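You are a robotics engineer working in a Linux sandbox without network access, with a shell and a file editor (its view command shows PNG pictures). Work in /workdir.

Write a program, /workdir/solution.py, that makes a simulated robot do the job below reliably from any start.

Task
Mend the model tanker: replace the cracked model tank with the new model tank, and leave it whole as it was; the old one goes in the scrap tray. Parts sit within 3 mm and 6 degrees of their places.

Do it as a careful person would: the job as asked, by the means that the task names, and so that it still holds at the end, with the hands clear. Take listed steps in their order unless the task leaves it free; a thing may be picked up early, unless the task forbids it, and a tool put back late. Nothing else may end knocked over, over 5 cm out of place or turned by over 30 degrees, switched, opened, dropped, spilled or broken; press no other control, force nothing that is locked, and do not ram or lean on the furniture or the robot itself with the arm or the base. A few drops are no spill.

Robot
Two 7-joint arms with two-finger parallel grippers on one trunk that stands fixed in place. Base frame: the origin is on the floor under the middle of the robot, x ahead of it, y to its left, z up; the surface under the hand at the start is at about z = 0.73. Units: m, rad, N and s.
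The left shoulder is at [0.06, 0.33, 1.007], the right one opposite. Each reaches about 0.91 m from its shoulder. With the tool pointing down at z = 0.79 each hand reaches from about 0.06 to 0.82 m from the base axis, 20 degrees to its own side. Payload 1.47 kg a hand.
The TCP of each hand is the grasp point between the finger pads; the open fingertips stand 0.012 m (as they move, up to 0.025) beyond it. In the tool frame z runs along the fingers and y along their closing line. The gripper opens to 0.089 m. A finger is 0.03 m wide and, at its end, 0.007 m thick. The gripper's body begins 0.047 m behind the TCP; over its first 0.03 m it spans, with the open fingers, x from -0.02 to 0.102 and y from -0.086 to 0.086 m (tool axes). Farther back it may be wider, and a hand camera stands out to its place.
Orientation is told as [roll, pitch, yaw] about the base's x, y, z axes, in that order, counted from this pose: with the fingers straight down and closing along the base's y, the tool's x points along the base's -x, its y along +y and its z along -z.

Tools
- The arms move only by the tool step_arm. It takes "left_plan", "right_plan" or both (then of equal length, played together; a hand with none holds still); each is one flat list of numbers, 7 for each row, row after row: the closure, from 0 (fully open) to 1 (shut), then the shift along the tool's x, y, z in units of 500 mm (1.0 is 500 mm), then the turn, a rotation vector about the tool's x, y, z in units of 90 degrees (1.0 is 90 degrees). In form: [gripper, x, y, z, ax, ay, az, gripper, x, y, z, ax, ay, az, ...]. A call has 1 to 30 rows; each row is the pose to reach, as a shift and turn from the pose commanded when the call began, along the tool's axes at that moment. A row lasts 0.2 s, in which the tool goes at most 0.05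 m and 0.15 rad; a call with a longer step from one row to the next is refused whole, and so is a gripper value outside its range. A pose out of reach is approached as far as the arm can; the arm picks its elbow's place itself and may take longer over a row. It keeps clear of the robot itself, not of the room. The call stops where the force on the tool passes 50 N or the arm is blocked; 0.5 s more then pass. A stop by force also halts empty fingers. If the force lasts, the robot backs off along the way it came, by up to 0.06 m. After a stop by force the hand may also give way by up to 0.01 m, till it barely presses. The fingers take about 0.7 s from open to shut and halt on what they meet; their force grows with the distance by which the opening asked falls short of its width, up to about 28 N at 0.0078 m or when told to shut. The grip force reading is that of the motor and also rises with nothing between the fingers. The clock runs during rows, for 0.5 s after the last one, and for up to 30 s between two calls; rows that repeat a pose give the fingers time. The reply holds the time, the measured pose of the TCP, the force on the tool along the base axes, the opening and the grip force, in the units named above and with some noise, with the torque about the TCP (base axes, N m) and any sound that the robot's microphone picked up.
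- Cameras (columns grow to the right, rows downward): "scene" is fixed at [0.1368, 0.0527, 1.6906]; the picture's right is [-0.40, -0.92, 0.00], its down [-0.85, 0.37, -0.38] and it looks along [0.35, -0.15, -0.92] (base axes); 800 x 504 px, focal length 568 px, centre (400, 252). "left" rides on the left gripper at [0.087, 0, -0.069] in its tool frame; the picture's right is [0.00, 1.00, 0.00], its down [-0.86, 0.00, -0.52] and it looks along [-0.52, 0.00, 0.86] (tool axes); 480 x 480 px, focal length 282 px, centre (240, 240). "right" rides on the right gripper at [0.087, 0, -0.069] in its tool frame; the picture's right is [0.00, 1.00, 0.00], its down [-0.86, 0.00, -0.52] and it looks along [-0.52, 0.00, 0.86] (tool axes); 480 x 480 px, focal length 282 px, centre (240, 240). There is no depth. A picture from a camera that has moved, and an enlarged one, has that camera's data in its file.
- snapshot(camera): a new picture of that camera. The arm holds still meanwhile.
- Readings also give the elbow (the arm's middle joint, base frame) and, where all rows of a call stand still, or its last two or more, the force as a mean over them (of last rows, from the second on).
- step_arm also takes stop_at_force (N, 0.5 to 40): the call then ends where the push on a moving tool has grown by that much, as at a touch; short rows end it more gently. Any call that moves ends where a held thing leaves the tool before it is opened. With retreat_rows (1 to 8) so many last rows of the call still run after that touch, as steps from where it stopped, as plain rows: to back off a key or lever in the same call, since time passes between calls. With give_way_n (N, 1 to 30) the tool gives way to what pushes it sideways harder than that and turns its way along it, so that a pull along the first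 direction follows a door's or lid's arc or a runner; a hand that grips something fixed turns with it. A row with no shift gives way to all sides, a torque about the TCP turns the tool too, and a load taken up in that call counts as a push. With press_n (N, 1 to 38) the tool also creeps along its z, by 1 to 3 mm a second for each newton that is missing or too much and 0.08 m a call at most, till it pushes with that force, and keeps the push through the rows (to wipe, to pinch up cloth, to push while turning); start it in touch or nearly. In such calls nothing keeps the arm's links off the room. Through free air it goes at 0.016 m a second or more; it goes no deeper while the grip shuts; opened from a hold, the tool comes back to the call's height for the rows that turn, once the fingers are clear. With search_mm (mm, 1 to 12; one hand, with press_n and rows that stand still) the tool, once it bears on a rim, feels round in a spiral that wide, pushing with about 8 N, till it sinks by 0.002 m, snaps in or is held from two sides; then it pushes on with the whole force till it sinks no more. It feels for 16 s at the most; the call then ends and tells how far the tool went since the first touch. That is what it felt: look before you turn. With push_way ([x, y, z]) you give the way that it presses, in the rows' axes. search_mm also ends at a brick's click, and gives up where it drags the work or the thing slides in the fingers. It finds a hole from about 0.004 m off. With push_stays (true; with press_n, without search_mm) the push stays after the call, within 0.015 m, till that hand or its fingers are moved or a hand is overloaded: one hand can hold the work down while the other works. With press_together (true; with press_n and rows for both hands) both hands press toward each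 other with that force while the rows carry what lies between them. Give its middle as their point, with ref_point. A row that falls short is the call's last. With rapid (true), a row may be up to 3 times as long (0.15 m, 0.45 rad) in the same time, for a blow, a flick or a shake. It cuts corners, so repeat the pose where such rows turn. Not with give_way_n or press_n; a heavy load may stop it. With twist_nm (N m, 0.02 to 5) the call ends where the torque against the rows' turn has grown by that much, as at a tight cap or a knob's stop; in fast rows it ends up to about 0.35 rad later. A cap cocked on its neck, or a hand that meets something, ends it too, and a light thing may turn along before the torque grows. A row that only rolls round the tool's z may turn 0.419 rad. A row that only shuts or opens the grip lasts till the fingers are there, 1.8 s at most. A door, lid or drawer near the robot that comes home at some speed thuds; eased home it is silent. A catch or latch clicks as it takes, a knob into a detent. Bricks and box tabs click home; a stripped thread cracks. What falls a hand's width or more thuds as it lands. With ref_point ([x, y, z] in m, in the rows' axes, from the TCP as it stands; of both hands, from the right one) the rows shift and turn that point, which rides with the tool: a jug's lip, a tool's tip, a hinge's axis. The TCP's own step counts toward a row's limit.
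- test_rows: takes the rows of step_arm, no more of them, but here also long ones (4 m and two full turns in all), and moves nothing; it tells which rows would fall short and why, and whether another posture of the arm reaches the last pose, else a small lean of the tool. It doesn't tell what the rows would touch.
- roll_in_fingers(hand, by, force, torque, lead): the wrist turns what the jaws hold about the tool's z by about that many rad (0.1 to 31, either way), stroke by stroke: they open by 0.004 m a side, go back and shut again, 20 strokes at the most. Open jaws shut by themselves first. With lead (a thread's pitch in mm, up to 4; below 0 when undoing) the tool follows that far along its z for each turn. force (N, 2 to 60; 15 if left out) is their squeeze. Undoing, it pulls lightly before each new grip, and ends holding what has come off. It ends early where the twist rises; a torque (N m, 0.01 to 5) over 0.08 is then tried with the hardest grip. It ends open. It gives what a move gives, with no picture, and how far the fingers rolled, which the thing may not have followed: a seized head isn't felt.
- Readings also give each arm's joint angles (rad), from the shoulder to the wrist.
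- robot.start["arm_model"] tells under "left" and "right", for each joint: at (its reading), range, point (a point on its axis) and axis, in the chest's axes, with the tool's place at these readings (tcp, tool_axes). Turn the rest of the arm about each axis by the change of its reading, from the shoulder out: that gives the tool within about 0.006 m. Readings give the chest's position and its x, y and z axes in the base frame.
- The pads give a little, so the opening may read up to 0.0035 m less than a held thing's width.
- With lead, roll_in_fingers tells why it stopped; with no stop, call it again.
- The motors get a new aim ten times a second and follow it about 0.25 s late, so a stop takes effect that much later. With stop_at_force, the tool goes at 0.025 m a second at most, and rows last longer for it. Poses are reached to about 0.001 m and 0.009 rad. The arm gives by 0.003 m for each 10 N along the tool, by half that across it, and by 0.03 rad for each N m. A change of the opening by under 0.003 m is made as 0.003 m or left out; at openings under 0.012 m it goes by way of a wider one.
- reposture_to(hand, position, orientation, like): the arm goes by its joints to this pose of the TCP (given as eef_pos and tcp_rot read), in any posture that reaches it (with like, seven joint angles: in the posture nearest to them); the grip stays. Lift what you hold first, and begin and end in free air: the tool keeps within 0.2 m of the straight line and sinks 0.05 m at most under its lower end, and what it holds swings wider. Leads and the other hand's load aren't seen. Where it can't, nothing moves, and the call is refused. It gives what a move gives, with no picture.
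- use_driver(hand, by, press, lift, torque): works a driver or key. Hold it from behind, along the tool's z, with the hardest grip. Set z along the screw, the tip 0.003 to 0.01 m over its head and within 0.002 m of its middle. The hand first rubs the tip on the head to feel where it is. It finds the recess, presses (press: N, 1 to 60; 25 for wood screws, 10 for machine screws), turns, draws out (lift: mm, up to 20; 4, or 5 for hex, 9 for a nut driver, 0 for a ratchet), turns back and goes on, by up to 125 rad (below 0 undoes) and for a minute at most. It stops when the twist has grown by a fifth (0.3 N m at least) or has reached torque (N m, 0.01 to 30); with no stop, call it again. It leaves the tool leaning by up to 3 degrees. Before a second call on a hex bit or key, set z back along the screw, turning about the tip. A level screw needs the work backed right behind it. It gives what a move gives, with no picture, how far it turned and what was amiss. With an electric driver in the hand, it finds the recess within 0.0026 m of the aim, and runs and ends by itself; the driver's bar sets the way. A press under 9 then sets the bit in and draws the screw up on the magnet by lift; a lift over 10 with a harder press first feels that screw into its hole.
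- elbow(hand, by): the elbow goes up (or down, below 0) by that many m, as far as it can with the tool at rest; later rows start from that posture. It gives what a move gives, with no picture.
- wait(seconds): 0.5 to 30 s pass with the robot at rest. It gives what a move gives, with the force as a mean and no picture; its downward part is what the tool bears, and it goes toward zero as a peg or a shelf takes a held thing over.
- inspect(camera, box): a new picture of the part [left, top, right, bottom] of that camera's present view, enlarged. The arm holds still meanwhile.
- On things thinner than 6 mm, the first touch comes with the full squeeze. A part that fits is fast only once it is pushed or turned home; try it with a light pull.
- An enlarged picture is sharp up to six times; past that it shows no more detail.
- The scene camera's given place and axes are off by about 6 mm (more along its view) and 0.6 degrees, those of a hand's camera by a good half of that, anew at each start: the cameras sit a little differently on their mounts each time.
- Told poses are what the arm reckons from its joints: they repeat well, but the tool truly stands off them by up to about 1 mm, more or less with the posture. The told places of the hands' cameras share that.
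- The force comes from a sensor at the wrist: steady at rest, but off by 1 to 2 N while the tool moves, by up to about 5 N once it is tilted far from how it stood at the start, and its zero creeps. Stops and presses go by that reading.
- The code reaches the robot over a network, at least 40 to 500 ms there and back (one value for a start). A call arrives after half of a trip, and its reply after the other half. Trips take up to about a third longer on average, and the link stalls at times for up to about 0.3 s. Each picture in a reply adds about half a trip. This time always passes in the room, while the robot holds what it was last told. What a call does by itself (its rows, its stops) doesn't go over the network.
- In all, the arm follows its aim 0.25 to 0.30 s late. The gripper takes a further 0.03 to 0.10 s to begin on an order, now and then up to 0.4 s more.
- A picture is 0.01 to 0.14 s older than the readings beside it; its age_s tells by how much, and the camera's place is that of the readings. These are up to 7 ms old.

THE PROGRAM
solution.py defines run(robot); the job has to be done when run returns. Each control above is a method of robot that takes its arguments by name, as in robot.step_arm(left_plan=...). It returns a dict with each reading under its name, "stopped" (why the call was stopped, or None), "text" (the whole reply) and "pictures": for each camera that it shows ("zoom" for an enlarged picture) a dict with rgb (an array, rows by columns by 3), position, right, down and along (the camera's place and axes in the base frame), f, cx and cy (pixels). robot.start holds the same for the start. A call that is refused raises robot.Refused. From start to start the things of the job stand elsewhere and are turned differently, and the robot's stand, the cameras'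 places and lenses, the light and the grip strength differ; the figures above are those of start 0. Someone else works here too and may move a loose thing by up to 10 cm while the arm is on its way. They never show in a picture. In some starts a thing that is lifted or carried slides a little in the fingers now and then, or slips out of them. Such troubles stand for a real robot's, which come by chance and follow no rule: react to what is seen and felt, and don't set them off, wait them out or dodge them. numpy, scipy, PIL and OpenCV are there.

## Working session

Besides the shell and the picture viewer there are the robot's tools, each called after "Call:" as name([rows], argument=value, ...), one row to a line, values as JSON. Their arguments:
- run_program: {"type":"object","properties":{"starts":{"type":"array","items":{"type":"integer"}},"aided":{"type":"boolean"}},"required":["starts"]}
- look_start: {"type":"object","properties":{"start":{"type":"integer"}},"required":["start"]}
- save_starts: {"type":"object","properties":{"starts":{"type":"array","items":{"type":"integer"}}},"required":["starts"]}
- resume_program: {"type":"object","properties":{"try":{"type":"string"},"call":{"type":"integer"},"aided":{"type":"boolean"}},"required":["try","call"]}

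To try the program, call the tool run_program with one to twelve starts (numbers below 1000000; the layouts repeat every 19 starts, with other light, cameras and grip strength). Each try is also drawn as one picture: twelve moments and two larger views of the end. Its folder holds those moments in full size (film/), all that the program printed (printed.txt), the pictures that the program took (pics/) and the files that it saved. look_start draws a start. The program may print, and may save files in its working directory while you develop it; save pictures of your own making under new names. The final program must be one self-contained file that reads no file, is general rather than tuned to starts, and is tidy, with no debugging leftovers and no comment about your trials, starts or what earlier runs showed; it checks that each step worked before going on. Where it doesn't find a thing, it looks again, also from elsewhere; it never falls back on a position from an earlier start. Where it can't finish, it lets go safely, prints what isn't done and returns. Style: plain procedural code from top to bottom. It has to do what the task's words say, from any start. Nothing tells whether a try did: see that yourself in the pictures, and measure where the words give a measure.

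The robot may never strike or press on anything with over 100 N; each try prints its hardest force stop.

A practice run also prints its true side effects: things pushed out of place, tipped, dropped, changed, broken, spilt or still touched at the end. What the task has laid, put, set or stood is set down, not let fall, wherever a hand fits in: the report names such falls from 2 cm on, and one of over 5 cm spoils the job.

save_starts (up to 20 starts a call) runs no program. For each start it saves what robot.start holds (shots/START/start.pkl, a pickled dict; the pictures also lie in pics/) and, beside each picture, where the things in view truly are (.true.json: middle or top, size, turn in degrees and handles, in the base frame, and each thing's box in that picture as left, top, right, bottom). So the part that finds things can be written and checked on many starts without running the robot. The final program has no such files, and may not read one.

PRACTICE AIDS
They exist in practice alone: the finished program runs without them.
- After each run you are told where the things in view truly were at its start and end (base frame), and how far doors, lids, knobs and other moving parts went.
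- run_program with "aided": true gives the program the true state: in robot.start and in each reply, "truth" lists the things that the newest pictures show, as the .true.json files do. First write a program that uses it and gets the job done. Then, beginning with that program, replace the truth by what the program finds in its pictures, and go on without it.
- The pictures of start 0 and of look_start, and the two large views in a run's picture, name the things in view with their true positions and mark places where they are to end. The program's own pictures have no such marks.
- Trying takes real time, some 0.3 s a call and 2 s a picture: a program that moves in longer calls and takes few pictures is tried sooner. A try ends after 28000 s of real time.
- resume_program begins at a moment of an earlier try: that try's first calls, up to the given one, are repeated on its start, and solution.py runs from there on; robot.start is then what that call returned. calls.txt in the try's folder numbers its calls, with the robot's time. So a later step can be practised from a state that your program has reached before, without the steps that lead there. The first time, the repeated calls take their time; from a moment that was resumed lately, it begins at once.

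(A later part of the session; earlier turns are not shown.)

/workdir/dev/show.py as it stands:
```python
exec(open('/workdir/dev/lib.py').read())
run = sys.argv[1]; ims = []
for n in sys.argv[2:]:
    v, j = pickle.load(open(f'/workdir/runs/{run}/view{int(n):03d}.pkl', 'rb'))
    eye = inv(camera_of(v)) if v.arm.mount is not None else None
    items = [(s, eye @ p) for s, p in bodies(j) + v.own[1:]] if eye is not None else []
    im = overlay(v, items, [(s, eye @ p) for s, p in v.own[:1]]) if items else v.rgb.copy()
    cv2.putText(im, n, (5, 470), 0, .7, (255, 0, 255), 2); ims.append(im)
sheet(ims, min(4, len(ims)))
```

View /workdir/runs/037_start61/film.png

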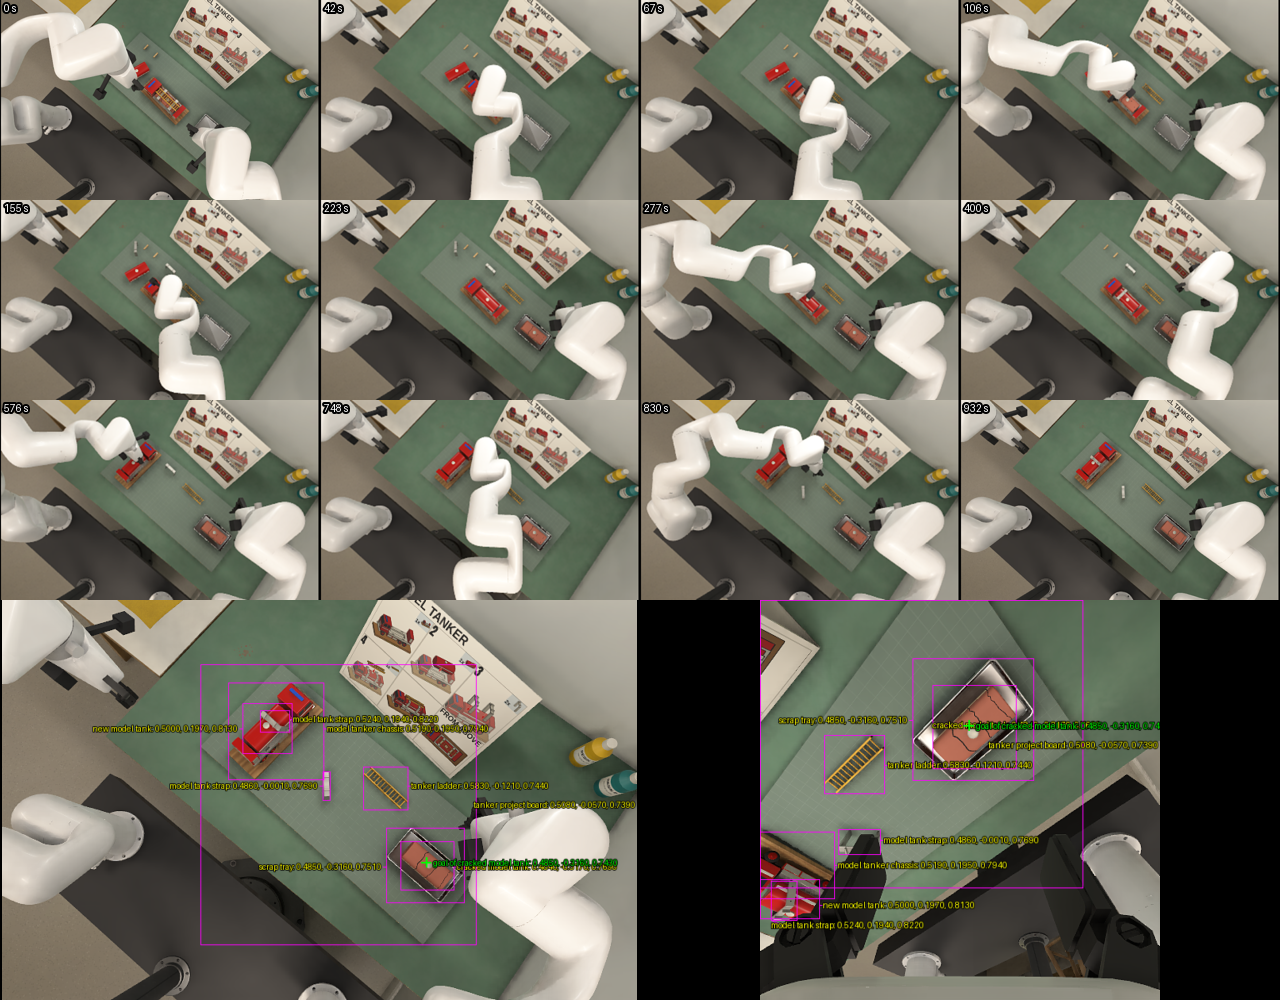

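```bash
cd /workdir; awk '$1>300 && $1<348' runs/037_start61/log.txt | grep -v ' c[0-9]* [lr]' | cut -c1-170 | tail -42; python dev/show.py 037_start61 33 34 35 36
```

```text
 323.8 locate new tank 0.82 [462.3 -45.6 782.2 -96.    0.2] ERR [ 0.4  0.4 -1.1] yaw 0.0 tilt 0
 323.8    judge front strap 0.70 0.74 at [465.4  -9.8 783.  -96.    0.1] moved [-0.19 -0.23  0.09  0.01 -0.    0.09]
 323.8    judge front strap 0.76 0.69 at [607.   46.8 737.9 174.7   0. ] moved [-2.92 -1.01 -0.59  0.    0.01 -0.31]
 323.8    judge front strap 0.80 0.69 at [607.1  46.6 737.3 174.5   0. ] moved [-0.11  0.16 -0.56 -0.    0.01 -0.23]
 323.8    judge front strap 0.44 0.63 at [608.   57.7 738.3 174.8   0. ] moved [-0.39  4.25 -0.18 -0.    0.   -0.24]
 323.8    judge front strap 0.57 0.63 at [607.9  55.  738.3 174.9   0. ] moved [-0.11  2.77 -0.01 -0.    0.01  0.14]
 323.8    judge front strap 0.55 0.52 at [604.6  30.3 738.5 173.6   0. ] moved [-0.6  -0.34  0.06 -0.   -0.01 -1.44]
 323.8    judge front strap 0.56 0.53 at [604.7  30.5 738.5 173.    0. ] moved [-0.03 -0.24  0.01 -0.   -0.01 -0.61]
 323.8 locate front strap 0.66 [607.1  46.6 737.3 174.5   0. ] ERR [ 1.1  0.6 -2. ] yaw 0.5 tilt 0
 323.8    judge ladder 0.87 0.81 at [ 584.4 -122.4  739.3  -96.     0. ] moved [ 0.89  0.12  0.81  0.01  0.01 -0.02]
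 323.8    judge ladder 0.82 0.73 at [ 585.4 -112.4  739.5  -96.     0.4] moved [ 0.01 -0.    0.16  0.34  0.18  0.06]
 323.8    judge ladder 0.84 0.74 at [ 583.3 -132.3  739.4  -96.     0.3] moved [-0.   -0.01  0.14  0.28  0.07  0.02]
 323.8 locate ladder 0.78 [ 584.4 -122.4  739.3  -96.     0. ] ERR [ 1.4 -0.4  0.2] yaw 0.0 tilt 0
 335.2 view 33 c159
 338.9 view 34 c161
 343.0 view 35 c163
 346.9 view 36 c165
 346.9    merits [0.31 0.28 0.27 0.27 0.26 0.26 0.26 0.26 0.25 0.25]
 346.9    judge rear strap 0.26 0.11 at [605.3  47.5 797.1  -5.8   0.5] moved [-1.38  0.65 -0.97 -0.3   0.26  0.23]
 346.9    judge rear strap 0.27 0.62 at [ 705.2 -160.2  808.7   -0.8  167.8] moved [ 0.56  0.29 -0.16 -0.03  0.94  0.49]
 346.9    judge rear strap 0.21 0.63 at [ 704.9 -160.7  808.2   -1.1  166.5] moved [-0.33  0.56  0.4  -1.51  0.82  0.29]
 346.9    judge rear strap 0.34 0.48 at [ 705.5 -108.   786.3   -3.9   97.5] moved [-2.42 -1.04 -0.21  0.82 -1.11 -0.47]
 346.9    judge rear strap 0.35 0.40 at [ 704.7 -107.6  785.5   -3.    97.5] moved [-1.07 -0.6  -0.19  0.06  0.52 -2.37]
 346.9    judge rear strap 0.27 0.61 at [ 701.4 -168.8  814.7   -2.6  164.5] moved [ 1.35  0.81 -0.12 -0.66  1.68  2.61]
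 346.9    judge rear strap 0.29 0.63 at [ 701.3 -169.3  814.7   -6.3  163. ] moved [-0.07  0.51  0.02  0.11  1.52  3.56]
 346.9    judge rear strap 0.34 0.59 at [ 714.5 -104.8  789.2  -10.2   83.4] moved [ 2.59  0.72 -0.43  0.68  2.15 -1.61]
 346.9    judge rear strap 0.30 0.58 at [ 715.9 -104.3  787.9   -9.    82.4] moved [ 0.86 -1.57 -0.96 -0.6   1.35 -1.65]
 346.9    judge rear strap 0.30 0.53 at [ 702.1 -154.6  812.    -1.8  166. ] moved [-1.4   0.25 -0.28  0.39 -1.06  0.94]
 346.9    judge rear strap 0.28 0.53 at [ 702.2 -154.9  812.3   -2.5  167.2] moved [ 0.16  0.28 -0.27  1.23 -0.52  0.57]
 346.9    judge rear strap 0.28 0.67 at [ 698.3 -146.4  807.9   -5.6  157.5] moved [-0.38 -0.23  0.28 -0.31  0.69 -0.25]
 346.9    judge rear strap 0.27 0.67 at [ 698.1 -145.7  808.1   -5.8  156.6] moved [-0.2  -0.63 -0.13  1.4   0.2   0.11]
 346.9    judge rear strap 0.23 0.65 at [ 703.1 -147.3  812.3   -0.8  163.6] moved [ 1.13 -0.09  0.09  0.01  1.74 -2.02]
 346.9    judge rear strap 0.21 0.63 at [ 702.6 -146.6  812.3   -0.1  164.8] moved [-0.43 -0.67 -0.23  1.32 -0.66 -0.81]
 346.9    judge rear strap 0.31 0.65 at [ 698.9 -171.1  805.2   -5.9  139.9] moved [ 0.41 -0.16  0.38 -0.27  0.97 -0.46]
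 346.9    judge rear strap 0.30 0.65 at [ 699.3 -170.8  804.7   -2.9  141. ] moved [ 0.27  0.04  0.68 -0.93 -0.64 -3.12]
 346.9    judge rear strap 0.27 0.03 at [457.  -83.4 783.7  84.    4.5] moved [-1.89  0.69  0.78 -0.59 -4.46  0.09]
 346.9    judge rear strap 0.23 0.03 at [456.  -84.5 784.7  83.5   6.3] moved [-1.12  0.84  1.15  0.34 -1.84 -0.51]
 346.9    judge rear strap 0.22 0.05 at [458.6 -82.3 783.7  83.5  18.2] moved [-0.84 -0.84  0.5   3.   -2.16 -0.33]
 346.9    judge rear strap 0.22 0.04 at [458.  -81.9 783.8  82.8  18.6] moved [ 0.28  0.73  0.16 -1.23  0.54 -0.67]
 346.9    judge rear strap 0.27 0.05 at [461.8 -82.4 782.8  81.1  20.3] moved [-0.36 -4.04  0.02  3.57  0.07 -2.57]
 346.9    judge rear strap 0.25 0.06 at [462.4 -82.6 782.7  81.1  19.9] moved [-0.09 -0.62 -0.03 -0.59  0.34 -0.06]
 346.9 locate rear strap 0.09 [605.3  47.5 797.1  -5.8   0.5] ERR [-0.5  1.7 57.8] yaw 0.2 tilt 0
```

```bash
cd /workdir; dev/sum.sh 037_start57 | cut -c1-330; grep -E 'locate (rear|cracked|ladder|scrap|front)|TROUBLE|====|DROP|plan|stand' runs/037_start57/log.txt | cut -c1-150 | head -70
```

```text
== 037_start57
{chassis s0.49} 
 19.9 ladder False L.0 !! the ladder slipped out of the fingers {chassis s0.44} {cracked s0.44} {front s0.27} {rear s0.29} {cracked s0.32} {front s0.41} {rear s0.32} 
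 180.7 ladder False L.2 HOLD[0.4, -0.1, -3.4, -0.0, -0.2, 0.0] L.2 st-0.5 pk 
 236.2 rear strap False R.0 <pop> p4.5:-0.1 p9:0.1 R.0 HOLD[-0.0, -0.1, -4.1, -0.0, -0.1, -0.0] st-0.9 pk 
 274.5 front strap False L.0 <pop> <snap> p4.5:-6.1 BR <pop> p6:-0.4 p10:-0.1 p14:-0.1 L.0 st-1.3 pk 
 339.1 cracked tank True R.0 R.0 HOLD[-0.3, 0.1, 14.1, 0.0, 1.7, -0.3] R.0 st0.5 {scrap s0.49} {cracked s0.07} {scrap s0.26} !! the cracked tank is not where it was <thud> {rear s0.06} R.0 
 456.5 rear strap False 
 456.5 push rear strap left [ 592.5 -47.7 778.4 -120. 180. ] [-26. -45.03 0. ] dragged [-25.7 -45.21 0.22] F [0.1, 0.5, 0.4] {rear s0.47} 
 509.8 push rear strap right [ 551.9 -142.6 767.5 90. 180. ] [ 0. 52. 0.] dragged [ 0.3 0.07 11.96] F [-1.0, -1.1, 2.9] {rear s0.47} 
 555.7 push rear strap right [ 552.4 -142.3 767.1 90. 180. ] [ 0. 52. 0.] dragged [-0.28 0.31 12.34] F [0.3, -0.9, 1.1] 
 593.9 push rear strap right [ 552.8 -142. 765.8 90. 180. ] [ 0. 52. 0.] dragged [ 0.46 0.39 13.58] F [0.1, -0.6, 0.5] 
 632.8 push rear strap right [ 553.1 -141.9 777.6 90. 180. ] [ 0. 52. 0.] dragged [-0.68 0.15 2. ] F [0.3, -0.9, 0.4] !! the rear strap does not keep its place {scrap s0.14} !! not found: scrap tray R.2w54c5 
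 722.9 cracked tank True R.2w54c5 !! the cracked tank slipped out of the fingers {rear s0.27} {rear s0.49} 
 828.0 rear strap False 
 828.0 push rear strap right [ 551.2 -140.1 778.1 90. 180. ] [ 0. 52. 0.] dragged [-0.73 52.06 0.47] F [0.1, -0.7, 0.2] R.8 {rear s0.46} R.8 st-1.6 pk 
 921.5 new tank True L.0 L.0 HOLD[0.1, -0.1, 3.7, 0.0, -0.0, 0.0] d-0.5 OK -0.1 0.1 -1.9 
 966.7 front strap True L.0 !! the front strap slipped out of the fingers {front s0.05} 
 1088.8 front strap True R.0 {front s0.43} R.0 d5.1 d6.0 d0.2 <snap> P21.2 OK 0.5 -0.1 -0.4 
 1184.1 rear strap True R.0 R.0 d0.3 <snap> P16.7 OK 0.4 -0.1 0.2 
 1247.3 ladder True R.0 R.0 d6.8 d6.9 d0.6 OK -0.5 -0.5 0.9 END
  19.9 locate scrap tray 0.74 [ 485.4 -277.1  739.8   89.1    0. ] ERR [0.4 1.9 0.8] yaw 0.1 tilt 0
  19.9 locate ladder 0.74 [421.7   1.7 839.3 -86.6   0. ] ERR [0.7 0.7 2.2] yaw 0.4 tilt 0
  19.9 ==== ladder False
  19.9 plan ladder 6.3 left tilt 0.00 0.00 w 28 c 0 cam -1.0 to [560.   -2.  739.4 -86.7   0. ] None stretch [445, 528]
  38.4 locate ladder 0.90 [421.7   2.1 838.1 -86.5   0.1] ERR [0.7 1.1 1. ] yaw 0.5 tilt 0
  46.3 DROP ladder
  49.5 TROUBLE the ladder slipped out of the fingers
  65.7 locate scrap tray 0.77 [ 485.5 -277.1  740.1   88.9    0. ] ERR [0.5 1.9 1.1] yaw -0.1 tilt 0
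  65.7 locate cracked tank 0.44 [421.8  -1.  784.  -86.8   0. ] ERR [ 0.8 -2.   0.7] yaw 0.2 tilt 0
  65.7 locate front strap 0.27 [419.2  35.5 783.7 -86.9   0. ] ERR [ 0.2 -1.5 -0.6] yaw 0.1 tilt 0
  65.7 locate rear strap 0.29 [423.8 -35.1 784.6 -86.8   0. ] ERR [ 0.8 -0.1  0.3] yaw 0.2 tilt 0
  89.5 locate cracked tank 0.32 [421.8   1.5 783.6 -86.7   0.1] ERR [0.9 0.5 0.3] yaw 0.3 tilt 0
 120.1 locate front strap 0.41 [419.6  37.3 783.2 -86.5   0. ] ERR [ 0.6  0.3 -1.1] yaw 0.5 tilt 0
 148.3 locate rear strap 0.32 [424.  -34.8 784.4 -86.2   0. ] ERR [1.1 0.3 0.1] yaw 0.8 tilt 0
 180.7 locate ladder 0.72 [415.4   5.6 840.  -94.1  14.2] ERR [ 0.6 -0.5 -1.2] yaw -0.1 tilt 14
 180.7 ==== ladder False
 180.7 plan ladder 7.0 left tilt 0.25 0.00 w 28 c 0 cam 1.0 to [560.   -2.  739.2 -87.    0. ] None stretch [492, 528]
 209.1 locate ladder 0.83 [415.1   5.2 840.7 -93.9  14.2] ERR [ 0.3 -0.9 -0.6] yaw 0.1 tilt 14
 218.9 plan ladder 6.3 left tilt 0.25 0.00 w 28 c 0 cam 1.0 to [560.   -2.  739.2 -87.    0. ] None stretch [515, 528]
 233.5 stand True dz -0.5
 236.2 locate ladder 0.88 [560.4  -2.1 739.  -87.1   0. ] ERR [ 0.4 -0.1 -0.1] yaw -0.1 tilt 0
 236.2 ==== rear strap False
 236.2 plan rear strap 9.9 right tilt 0.00 0.00 w 62 c 0 cam 1.0 to [ 560.  -146.   739.2   48.     0. ] None stretch [415, 465]
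 244.1 locate rear strap 0.65 [424.5 -35.2 783.9 -86.2   0.2] ERR [ 1.4 -0.1 -0.4] yaw 0.8 tilt 0
 257.7 plan rear strap 6.7 right tilt 0.01 0.00 w 62 c 0 cam 1.0 to [ 560.  -146.   739.1   48.3    0. ] None stretch [438, 465]
 271.9 stand True dz -0.9
 274.5 locate rear strap 0.60 [ 561.1 -146.   738.5   48.1    0. ] ERR [ 1.1 -0.  -0.8] yaw 0.1 tilt 0
 274.5 ==== front strap False
 274.5 plan front strap 9.8 left tilt 0.00 0.00 w 62 c 0 cam -1.0 to [560.  118.  739.1  93.3   0. ] None stretch [409, 475]
 283.4 locate front strap 0.65 [419.   37.5 784.  -86.5   0.1] ERR [ 0.   0.6 -0.3] yaw 0.5 tilt 0
 324.6 plan front strap 6.7 left tilt 0.01 0.00 w 62 c 0 cam -1.0 to [560.  118.  739.3 -86.5   0. ] None stretch [435, 475]
 336.5 stand True dz -1.3
 339.1 locate front strap 0.69 [560.4 118.7 738.9 -86.4   0. ] ERR [ 0.4  0.7 -0.4] yaw 0.6 tilt 0
 339.1 ==== cracked tank True
 339.1 plan cracked tank 0.5 right tilt 0.00 0.00 w 54 c 0 cam -1.0 to [ 485.5 -277.1  744.1   88.9    0. ] scrap tray stretch [434, 363]
 349.7 locate cracked tank 0.86 [422.3   3.2 783.4 -86.7   0.1] ERR [0.3 1.2 0.1] yaw 0.3 tilt 0
 359.7 plan cracked tank 0.1 right tilt 0.00 0.00 w 54 c 0 cam -1.0 to [ 485.5 -277.1  744.1   88.9    0. ] scrap tray stretch [456, 363]
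 368.8 locate scrap tray 0.72 [ 485.  -278.9  738.    88.2    0. ] ERR [-1.   0.1 -1. ] yaw -0.8 tilt 0
 368.8 plan cracked tank 0.1 right tilt 0.03 0.00 w 54 c 0 cam -1.0 to [ 485.  -279.   742.    88.2    0. ] scrap tray stretch [388, 362]
 371.6 locate scrap tray 0.73 [ 484.9 -278.8  738.3   88.1    0. ] ERR [-1.   0.2 -0.7] yaw -0.9 tilt 0
 378.6 stand True dz 0.5
 381.3 locate scrap tray 0.49 [ 494.7 -311.9  736.2  178.6    0.1] ERR [  9.7 -33.9 -63.8] yaw 89.6 tilt 0
 381.3 locate cracked tank 0.07 [ 497.7 -315.6  740.   179.     0.4] ERR [ 12.8 -37.6 -63.3] yaw -89.0 tilt 0
 385.4 locate scrap tray 0.26 [ 492.6 -307.   739.2  178.8    0. ] ERR [   7.6  -27.9 -130.8] yaw 89.8 tilt 0
 385.4 TROUBLE the cracked tank is not where it was
 402.0 locate scrap tray 0.62 [ 612.9 -175.9  740.3 -104.1    0. ] ERR [-0.1  1.1  1.3] yaw -0.1 tilt 0
 402.0 locate front strap 0.91 [560.6 117.  739.5 -86.4   0. ] ERR [ 0.6 -1.   0.2] yaw 0.6 tilt 0
 402.0 locate rear strap 0.06 [ 562.3 -145.5  739.5   48.1    0. ] ERR [ -2.7 -47.5  11.2] yaw 60.1 tilt 90
 402.0 locate ladder 0.84 [558.1   5.5 740.2 -88.    0.1] ERR [0.1 0.5 1.1] yaw 0.0 tilt 0
 429.7 locate cracked tank 0.72 [ 605.6 -176.6  742.  -107.3    0.4] ERR [ 0.7 -0.4 -0.3] yaw -0.3 tilt 0
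 456.5 locate rear strap 0.51 [ 559.  -127.2  756.4  -12.4   90. ] ERR [ 0.4 -0.1 -1.6] yaw -0.4 tilt 90
 456.5 plan cracked tank 0.0 right tilt 0.01 0.00 w 54 c 0 cam -1.0 to [ 612.9 -175.9  744.3 -104.1    0. ] scrap tray stretch [499, 505]
 456.5 ==== rear strap False
 456.5 ==== push rear strap left [ 592.5  -47.7  778.4 -120.   180. ] [-26.   -45.03   0.  ]
 509.8 locate rear strap 0.47 [ 548.9 -167.2  758.4   -7.4   91.3] ERR [-0.4 -0.6 -0.3] yaw -3.4 tilt 90
 509.8 ==== push rear strap right [ 551.9 -142.6  767.5   90.   180. ] [ 0. 52.  0.]
 555.7 locate rear strap 0.47 [ 549.5 -166.9  757.9   -7.5   91.3] ERR [ 0.  -0.3 -0.8] yaw -3.5 tilt 90
 555.7 ==== push rear strap right [ 552.4 -142.3  767.1   90.   180. ] [ 0. 52.  0.]
 593.9 locate rear strap 0.56 [ 550.1 -166.6  756.8   -8.4   91.6] ERR [ 0.6 -0.  -2. ] yaw -4.4 tilt 90
 593.9 ==== push rear strap right [ 552.8 -142.   765.8   90.   180. ] [ 0. 52.  0.]
 632.8 locate rear strap 0.54 [ 550.4 -166.6  756.5   -7.7   91.4] ERR [ 0.8 -0.  -2.2] yaw -2.7 tilt 90
 632.8 ==== push rear strap right [ 553.1 -141.9  777.6   90.   180. ] [ 0. 52.  0.]
 671.8 locate rear strap 0.57 [ 550.4 -166.5  756.2   -7.1   91. ] ERR [ 0.9  0.1 -2.3] yaw -2.1 tilt 90
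 671.8 TROUBLE the rear strap does not keep its place
 698.5 locate scrap tray 0.14 [ 611.1 -175.2  739.6 -102.9    0. ] ERR [ 1.1 30.8  0.6] yaw -8.9 tilt 0
 698.5 locate cracked tank 0.81 [ 603.5 -206.1  740.6  -97.7    0. ] ERR [ 0.5  0.9 -1.7] yaw -0.7 tilt 0
 698.5 locate front strap 0.71 [560.3 117.  739.7 -86.5   0. ] ERR [ 0.3 -1.   0.4] yaw 0.5 tilt 0
 698.5 locate rear strap 0.53 [ 549.8 -165.2  755.6   -7.6   91.2] ERR [ 0.3  1.3 -3. ] yaw -2.6 tilt 90
 698.5 locate ladder 0.79 [558.5   5.5 739.6 -88.1   0. ] ERR [0.5 0.5 0.5] yaw -0.1 tilt 0
 698.5 TROUBLE not found: scrap tray
```

View /workdir/runs/037_start57/film.png

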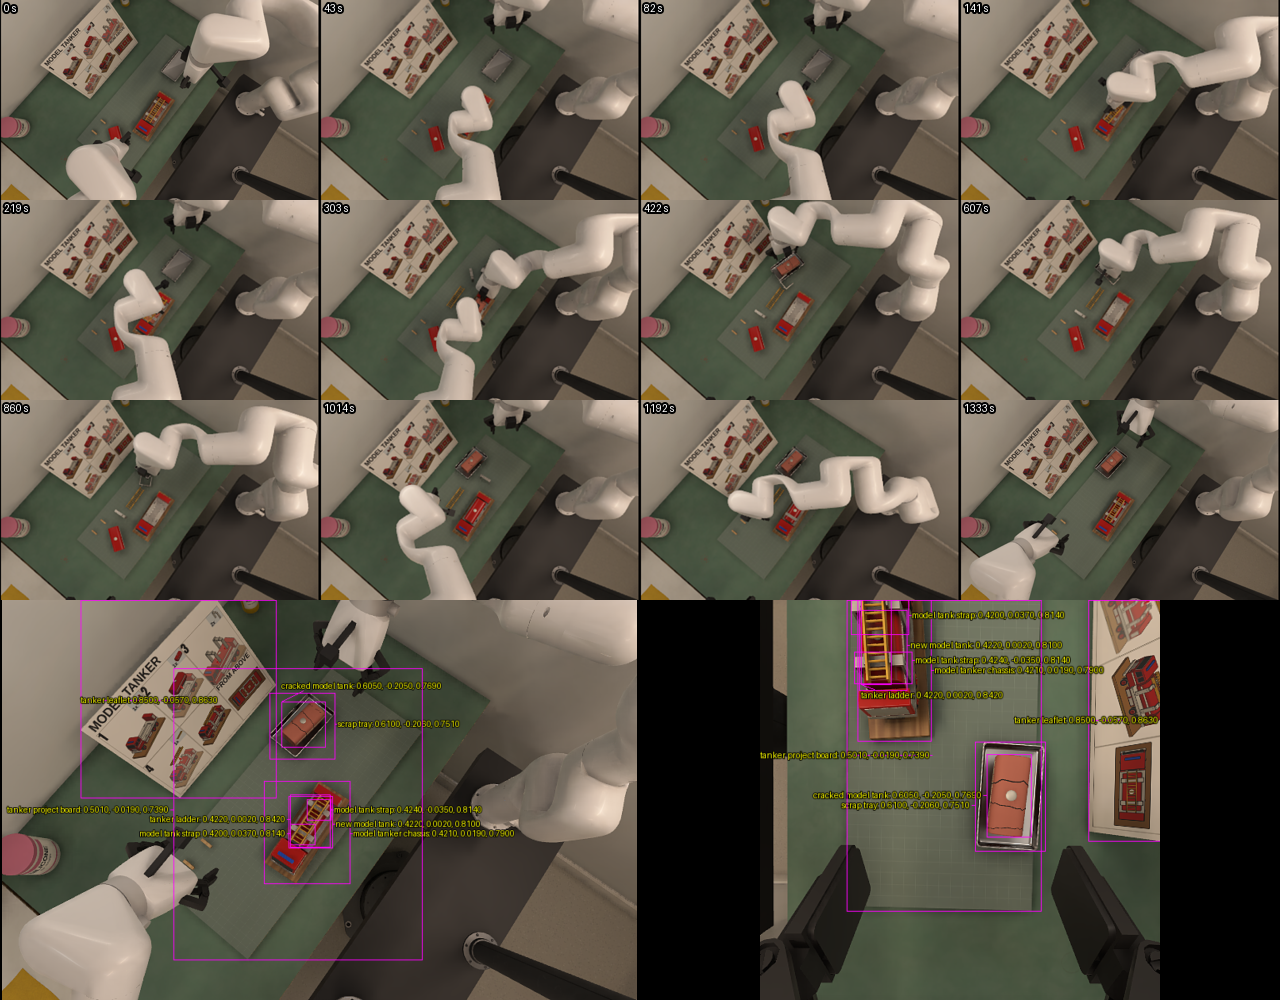

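```bash
cd /workdir; awk '$1>349 && $1<392' runs/037_start57/log.txt | grep -v judge | cut -c1-190;  awk '$1>349 && $1<392' runs/037_start57/truth.txt | sed -E 's/el tank strap.*anker chassis/chassis/; s/ew model tank.*scrap/scrap/; s/tanker ladder.*//' | cut -c1-200; grep -h '^ *[0-9.]* hold' runs/0[23]*/log.txt | python -c "
import sys,re
for l in sys.stdin:
    v=[float(x) for x in l.split('[')[2].strip().strip(']').split()]
    if abs(v[2])>3 or abs(v[0])>3: print(' '.join(l.split()[2:4])[:12], v[0], v[2], end=' | ')"
```

```text
 349.7       c141 right [421.8   3.7 886.8] off [0.4 0.8 0.7] F [0.3, -0.1, -0.2] open 71.9 elb -0.274 q3 0.36  
 349.7 view 35 c142
 349.7 locate chassis 0.76 [422.3   2.9 739.  -86.4   0.1] ERR [1.1 0.9 0.4] yaw -0.4 tilt 0
 349.7 locate cracked tank 0.86 [422.3   3.2 783.4 -86.7   0.1] ERR [0.3 1.2 0.1] yaw 0.3 tilt 0
 351.4       c143 right [422.9   3.5 870.5] off [0.7 0.3 0.6] F [0.1, -0.2, 0.1] open 71.9 elb -0.2712 q3 0.35  
 353.9       c144 right [422.2   3.6 825. ] off [-0.1  0.4  0.1] F [0.3, -0.6, -0.1] open 71.9 elb -0.2611 q3 0.34  
 355.7       c145 right [421.9   3.5 825.2] off [-0.4  0.3  0.3] F [0.3, -0.3, -0.1] open 53.9 elb -0.2611 q3 0.34  
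 357.9       c146 right [422.2   3.6 834. ] off [-0.1  0.4  0.1] F [0.0, -0.3, -0.4] open 53.9 elb -0.2639 q3 0.34  
 359.7       c147 right [422.3   3.4 885.3] off [0.  0.2 0.4] F [0.4, -0.1, -0.3] open 53.9 elb -0.2739 q3 0.36  
 359.7 view 36 c148
 359.7 hold cracked tank [0.91] [ 0.27 -0.03  0.21 -0.01  0.17  0.18]
 359.7 plan cracked tank 0.1 right tilt 0.00 0.00 w 54 c 0 cam -1.0 to [ 485.5 -277.1  744.1   88.9    0. ] scrap tray stretch [456, 363]
 367.0       c149 right [ 480.7 -256.   890. ] off [ 0.2 -0.7  0.1] F [0.5, -0.1, -0.5] open 53.7 elb -0.322 q3 0.05  
 368.8       c150 right [ 485.5 -277.4  844.7] off [-0.   0.4 -0.9] F [0.2, -0.5, -0.4] open 53.7 elb -0.3219 q3 0.03  
 368.8 view 37 c151
 368.8 hold cracked tank [0.86] [-0.35  0.07 14.1   0.01  1.73 -0.26]
 368.8 locate scrap tray 0.72 [ 485.  -278.9  738.    88.2    0. ] ERR [-1.   0.1 -1. ] yaw -0.8 tilt 0
 368.8 plan cracked tank 0.1 right tilt 0.03 0.00 w 54 c 0 cam -1.0 to [ 485.  -279.   742.    88.2    0. ] scrap tray stretch [388, 362]
 371.6       c152 right [ 484.9 -280.8  830.1] off [-0.2 -0.7  0.7] F [0.4, -0.2, -0.4] open 53.7 elb -0.323 q3 0.03  
 371.6 view 38 c153
 371.6 hold cracked tank [0.89] [ 0.06 -0.06  0.26  0.01 -0.31 -0.12]
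 371.6 locate scrap tray 0.73 [ 484.9 -278.8  738.3   88.1    0. ] ERR [-1.   0.2 -0.7] yaw -0.9 tilt 0
 376.6       c154 right [ 484.4 -280.   774.2] off [-0.5 -0.1 -0.2] F [0.1, -0.6, -0.3] open 53.7 elb -0.319 q3 0.03  
 378.6       c155 right [ 485.2 -279.9  769.9] off [ 0.3 -0.  12.5] F [-0.1, -0.5, -0.4] open 53.7 elb -0.3191 q3 0.03  stopped in row 6 (right hand): touch
 378.6 stand True dz 0.5
 379.9       c156 right [ 484.8 -280.   769.4] off [-0.4 -0.1 -0.5] F [0.2, -0.3, -2.2] open 71.5 elb -0.319 q3 0.03  
 381.3       c157 right [ 484.6 -279.9  829.6] off [-0.8  0.  -0.3] F [0.1, 0.0, -1.7] open 71.5 elb -0.3222 q3 0.02  
 381.3 view 39 c158
 381.3 locate scrap tray 0.49 [ 494.7 -311.9  736.2  178.6    0.1] ERR [  9.7 -33.9 -63.8] yaw 89.6 tilt 0
 381.3 locate cracked tank 0.07 [ 497.7 -315.6  740.   179.     0.4] ERR [ 12.8 -37.6 -63.3] yaw -89.0 tilt 0
 385.4       c159 right [ 485.1 -280.2  899.2] off [-0.2 -0.5 -0.3] F [-0.5, -1.0, -1.7] open 71.5 elb -0.3259 q3 0.02  
 385.4 view 40 c160
 385.4 locate scrap tray 0.26 [ 492.6 -307.   739.2  178.8    0. ] ERR [   7.6  -27.9 -130.8] yaw 89.8 tilt 0
 385.4 TROUBLE the cracked tank is not where it was
 387.7       c161 right [ 485.8 -279.4  938.1] off [ 0.4  0.3 -1.1] F [0.1, -0.2, -1.9] open 71.5 elb -0.327 q3 0.02  
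 389.7       c162 right [ 499.6 -310.5 1059.8] off [-0.4 -0.5 -0.2] F [0.3, -0.5, -1.7] open 71.5 elb -0.331 q3 -0.04  
 353.9 c145 ed model tank [[422, 2, 810, -86, 0]] chassis [[420, 20, 790, -86, 0]] scrap tray [[486, -279, 751, -91, 0]] 
 355.7 c146 ed model tank [[422, 2, 819, -86, 0]] chassis [[420, 20, 790, -86, 0]] scrap tray [[486, -279, 751, -91, 0]] 
 357.9 c147 ed model tank [[422, 2, 870, -86, 0]] chassis [[420, 20, 790, -86, 0]] scrap tray [[486, -279, 751, -91, 0]] 
 359.7 c148 ed model tank [[422, 3, 870, -86, 0]] chassis [[420, 20, 790, -86, 0]] scrap tray [[486, -279, 751, -91, 0]] 
 359.7 c149 ed model tank [[480, -254, 885, 103, 1]] chassis [[420, 20, 790, -86, 0]] scrap tray [[486, -279, 751, -91, 0]] 
 367.0 c150 ed model tank [[485, -276, 844, 89, 2]] chassis [[420, 20, 790, -86, 0]] scrap tray [[486, -279, 751, -91, 0]] 
 368.8 c152 ed model tank [[485, -279, 829, 88, 0]] chassis [[420, 20, 790, -86, 0]] scrap tray [[486, -279, 751, -91, 0]] 
 371.6 c153 ed model tank [[484, -279, 829, 88, 0]] chassis [[420, 20, 790, -86, 0]] scrap tray [[486, -279, 751, -91, 0]] 
 371.6 c154 ed model tank [[484, -278, 774, 88, 0]] chassis [[420, 20, 790, -86, 0]] scrap tray [[486, -279, 751, -91, 0]] 
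 376.6 c155 ed model tank [[485, -278, 769, 88, 0]] chassis [[420, 20, 790, -86, 0]] scrap tray [[486, -279, 751, -91, 0]] 
 378.6 c156 ed model tank [[485, -278, 770, 88, 0]] chassis [[420, 20, 790, -86, 0]] scrap tray [[485, -279, 752, -91, 0]] 
 379.9 c157 ed model tank [[484, -278, 830, 88, 0]] chassis [[420, 20, 790, -86, 0]] scrap tray [[484, -278, 812, -91, 0]] 
 381.3 c158 ed model tank [[485, -278, 830, 88, 0]] chassis [[420, 20, 790, -86, 0]] scrap tray [[485, -278, 812, -91, 0]] 
 381.3 c159 ed model tank [[484, -278, 900, 88, 0]] chassis [[420, 20, 790, -86, 0]] scrap tray [[485, -279, 881, -91, 0]] 
 385.4 c160 ed model tank [[485, -278, 901, 88, 0]] chassis [[420, 20, 790, -86, 0]] scrap tray [[485, -279, 882, -91, 0]] 
 385.4 c161 ed model tank [[485, -277, 939, 88, 0]] chassis [[420, 20, 790, -86, 0]] scrap tray [[486, -278, 921, -91, 0]] 
 387.7 c162 ed model tank [[498, -309, 1060, 133, 2]] chassis [[420, 20, 790, -86, 0]] scrap tray [[499, -310, 1042, -45, 2]] 
 389.7 c163 ed model tank [[599, -266, 995, -91, 33]] chassis [[420, 20, 790, -86, 0]] scrap tray [[600, -238, 992, 90, 33]] 
new tank 2.37 -5.61 | front strap 0.23 -3.6 | rear strap 0.15 -4.22 | rear strap 0.07 -11.74 | rear strap -4.34 6.51 | ladder [0.87 0.31 -3.12 | front strap 1.2 -3.51 | front strap 3.14 -0.05 | ladder [0.72 0.19 -3.5 | front strap 0.23 -7.32 | front strap 0.56 -4.1 | rear strap 0.02 -5.65 | ladder [0.81 -0.28 -3.56 | rear strap 2.09 -5.29 | rear strap -0.28 -7.29 | front strap -0.36 -4.48 | rear strap -0.26 -7.33 | cracked tank 0.23 6.54 | rear strap -0.33 -4.99 | front strap 0.36 -6.1 | new tank -0.63 -6.4 | front strap 0.94 -4.46 | front strap -0.14 -5.26 | front strap 0.02 -5.32 | front strap -0.33 -5.03 | front strap -0.06 -5.34 | front strap -0.14 -5.36 | rear strap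 0.29 5.88 | rear strap 4.17 -2.73 | rear strap 0.35 -6.88 | cracked tank 0.08 4.37 | front strap 0.23 -5.9 | front strap -0.08 -5.64 | rear strap 0.48 -3.7 | rear strap -0.77 -6.31 | cracked tank 0.69 -3.21 | rear strap -0.6 -4.24 | rear strap 0.35 -6.12 | rear strap 0.18 -6.14 | front strap -0.32 -7.99 | rear strap 4.84 -10.66 | rear strap -6.38 10.11 | ladder [0.79 0.38 -3.41 | rear strap -0.02 -4.11 | cracked tank -0.35 14.1 | new tank 0.06 3.73 | front strap 0.1 -5.33 | cracked tank -0.15 4.82 | ladder [0.88 0.48 -3.02 | front strap -0.07 -5.57 | cracked tank -0.21 4.21 | front strap 0.54 -10.25 | rear strap -7.49 12.14 | rear strap 0.5 -3.79 | 
```

```bash
cd /workdir; dev/sum.sh 037_start59 | cut -c1-330; grep -E 'locate (rear|ladder|front)|TROUBLE|====|DROP|plan|stand' runs/037_start59/log.txt | cut -c1-150 | head -60
```

```text
== 037_start59

 18.3 ladder False L.0 !! the ladder slipped out of the fingers {cracked s0.37} {front s0.29} {rear s0.31} {cracked s0.29} {front s0.34} {rear s0.39} 
 169.9 rear strap False R.0 <pop> p4.5:0.0 p9:-0.3 R.0 st7.7 !! the rear strap found no firm place to stand R.0 st4.6 !! the rear strap found no firm place to stand R.0 st-1.5 pk 
 276.0 ladder False L.0w28c15 L.0w28c15 st-1.9 pk 
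 319.5 front strap False L.0 p4.5:-6.8 <pop> BR p6:-1.1 p10:-1.4 p14:-1.0 L.0 st-1.8 pk 
 383.3 cracked tank True R.0 R.0 st-1.1 OK 2.1 -0.7 -1.6 
 419.8 new tank True L.0 L.0 !! the new tank slipped out of the fingers 
 479.8 new tank True L.3w54c10 L.3w54c10 st-3.1 pk 
 531.3 new tank True L.5 L.5 st-0.6 pk 
 565.0 new tank True R.9 R.9 d0.5 OK -0.6 0.1 0.2 
 611.6 front strap True L.0 !! the front strap slipped out of the fingers {front s0.07} {front s0.09} !! not found: front strap {front s0.06} {front s0.06} !! not found: front strap {front s0.06} {front s0.10} !! not found: front strap {front s0.05} {front s0.08} !! not found: front strap {front s0.06} {front s0.06} !! not found
  18.3 locate ladder 0.90 [592.8  14.5 838.5 -91.1   0. ] ERR [-0.2  0.5  1.4] yaw -0.1 tilt 0
  18.3 ==== ladder False
  18.3 plan ladder 6.2 left tilt 0.00 0.00 w 28 c 0 cam -1.0 to [464.   46.  739.2  89.    0. ] None stretch [568, 423]
  35.9 locate ladder 0.87 [592.4  15.3 837.3 -91.2   0.1] ERR [-0.6  1.3  0.2] yaw -0.2 tilt 0
  43.1 DROP ladder
  45.8 TROUBLE the ladder slipped out of the fingers
  61.0 locate front strap 0.29 [592.8  50.4 785.2 -90.9   0. ] ERR [-1.3  0.4  0.9] yaw 0.1 tilt 0
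  61.0 locate rear strap 0.31 [591.6 -21.6 785.4 -91.    0. ] ERR [-0.4  0.4  1.1] yaw 0.0 tilt 0
 111.4 locate front strap 0.34 [593.2  50.1 783.5 -91.    0. ] ERR [-0.8  0.1 -0.8] yaw 0.0 tilt 0
 138.9 locate rear strap 0.39 [592.3 -21.8 783.1 -90.8   0.3] ERR [ 0.1  0.2 -1.2] yaw 0.2 tilt 0
 169.9 locate ladder 0.81 [591.8  16.2 839.7 -91.5  13.7] ERR [-0.1  1.1 -1.6] yaw 0.5 tilt 14
 169.9 ==== rear strap False
 169.9 plan rear strap 9.3 right tilt 0.01 0.00 w 62 c 0 cam 1.0 to [464.  -26.  739.4 179.    0. ] None stretch [554, 439]
 198.2 locate rear strap 0.57 [591.9 -21.6 782.9 -91.    0.2] ERR [-0.2  0.4 -1.4] yaw 0.0 tilt 0
 208.8 plan rear strap 6.2 right tilt 0.01 0.00 w 62 c 0 cam 1.0 to [464.  -26.  739.4 179.    0. ] None stretch [572, 439]
 224.6 stand True dz 7.7
 224.6 TROUBLE the rear strap found no firm place to stand
 227.7 plan rear strap 5.9 right tilt 0.00 0.00 w 62 c 0 cam 1.0 to [440.  -26.  739.4  -1.    0. ] None stretch [457, 420]
 240.3 stand True dz 4.6
 240.3 TROUBLE the rear strap found no firm place to stand
 243.4 plan rear strap 5.9 right tilt 0.00 0.00 w 62 c 0 cam 1.0 to [440.   -2.  739.4 179.    0. ] None stretch [438, 435]
 256.8 stand True dz -1.5
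 259.3 locate rear strap 0.50 [439.2  -2.  738.7 179.1   0. ] ERR [-0.8  0.  -0.6] yaw 0.1 tilt 0
 276.0 locate front strap 0.66 [593.   50.4 784.4 -90.8   0. ] ERR [-1.   1.4  0.1] yaw 0.2 tilt 0
 276.0 locate rear strap 0.52 [439.3  -1.3 739.5 179.3   0. ] ERR [-0.7  0.7  0.2] yaw 0.3 tilt 0
 276.0 locate ladder 0.73 [ 435.1    8.   740.  -173.9    0. ] ERR [0.1 1.  0.9] yaw 0.1 tilt 180
 276.0 ==== ladder False
 276.0 plan ladder 21.5 left tilt 0.00 0.00 w 28 c 15 cam -1.0 to [464.  166.  739.6  44.    0. ] None stretch [394, 386]
 290.3 locate ladder 0.84 [ 435.1    8.1  738.6 -174.     0. ] ERR [ 0.1  1.1 -0.5] yaw 0.0 tilt 180
 299.0 plan ladder 6.5 left tilt 0.01 0.00 w 28 c 15 cam -1.0 to [464.  166.  739.6  44.    0. ] None stretch [410, 386]
 317.2 stand True dz -1.9
 319.5 locate ladder 0.69 [464.3 165.5 738.1  44.    0.1] ERR [-0.7  0.5 -1. ] yaw 0.0 tilt 180
 319.5 ==== front strap False
 319.5 plan front strap 10.3 left tilt 0.00 0.00 w 62 c 0 cam -1.0 to [584.  214.  739.6 -91.    0. ] None stretch [543, 469]
 328.4 locate front strap 0.59 [593.2  50.5 782.8 -91.2   0. ] ERR [-0.8  1.5 -1.5] yaw -0.2 tilt 0
 368.9 plan front strap 7.6 left tilt 0.01 0.00 w 62 c 0 cam -1.0 to [584.  214.  739.4 -91.2   0. ] None stretch [563, 469]
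 381.0 stand True dz -1.8
 383.3 locate front strap 0.77 [584.7 215.3 738.5 -91.2   0. ] ERR [-0.3  1.3 -0.8] yaw -0.2 tilt 0
 383.3 ==== cracked tank True
 383.3 plan cracked tank 0.4 right tilt 0.00 0.00 w 54 c 0 cam -1.0 to [ 505.2 -228.3  744.1   89.5    0. ] scrap tray stretch [573, 390]
 402.3 plan cracked tank 0.0 right tilt 0.00 0.00 w 54 c 0 cam -1.0 to [ 505.2 -228.3  744.1   89.5    0. ] scrap tray stretch [588, 390]
 417.3 stand True dz -1.1
 419.8 ==== new tank True
 419.8 plan new tank 0.4 left tilt 0.00 0.00 w 54 c 0 cam -1.0 to [592.6  14.  783.7 -90.9   0.1] chassis stretch [458, 558]
 427.5 plan new tank 0.0 left tilt 0.00 0.00 w 54 c 0 cam -1.0 to [592.6  14.  783.7 -90.9   0.1] chassis stretch [399, 558]
 438.0 DROP new tank
 441.0 TROUBLE the new tank slipped out of the fingers
 459.3 locate front strap 0.88 [585.8 213.9 739.4 -91.4   0. ] ERR [-0.2 -0.1  0.1] yaw 0.6 tilt 0
 459.3 locate rear strap 0.78 [ 455.7  167.9  739.7 -140.2    0. ] ERR [-0.3 -0.1  0.4] yaw -0.2 tilt 0
 459.3 locate ladder 0.76 [464.4 165.7 740.1  44.2   0. ] ERR [-0.6  0.7  1. ] yaw 0.2 tilt 180
 479.8 ==== new tank True
 479.8 plan new tank 126.6 left tilt 0.36 0.00 w 54 c 10 cam 1.0 to [536.  310.  792.8  -1.1 180. ] None stretch [372, 408]
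 512.7 plan new tank 115.1 left tilt 0.37 0.00 w 54 c 10 cam 1.0 to [536.  310.  792.8  -1.1 180. ] None stretch [380, 408]
 529.1 stand True dz -3.1
 531.3 ==== new tank True
 531.3 plan new tank 52.3 left tilt 0.59 0.98 w 54 c 0 cam 1.0 to [464.   46.  799.3  88.9  90. ] None stretch [561, 345]
 545.3 plan new tank 48.6 left tilt 0.59 0.98 w 54 c 0 cam 1.0 to [464.   46.  799.3  88.9  90. ] None stretch [573, 345]
 562.7 stand True dz -0.6
 565.0 ==== new tank True
 565.0 plan new tank 13.0 right tilt 0.98 0.59 w 54 c 0 cam -1.0 to [592.2  14.  785.  -91.1   0.1] chassis stretch [348, 497]
```

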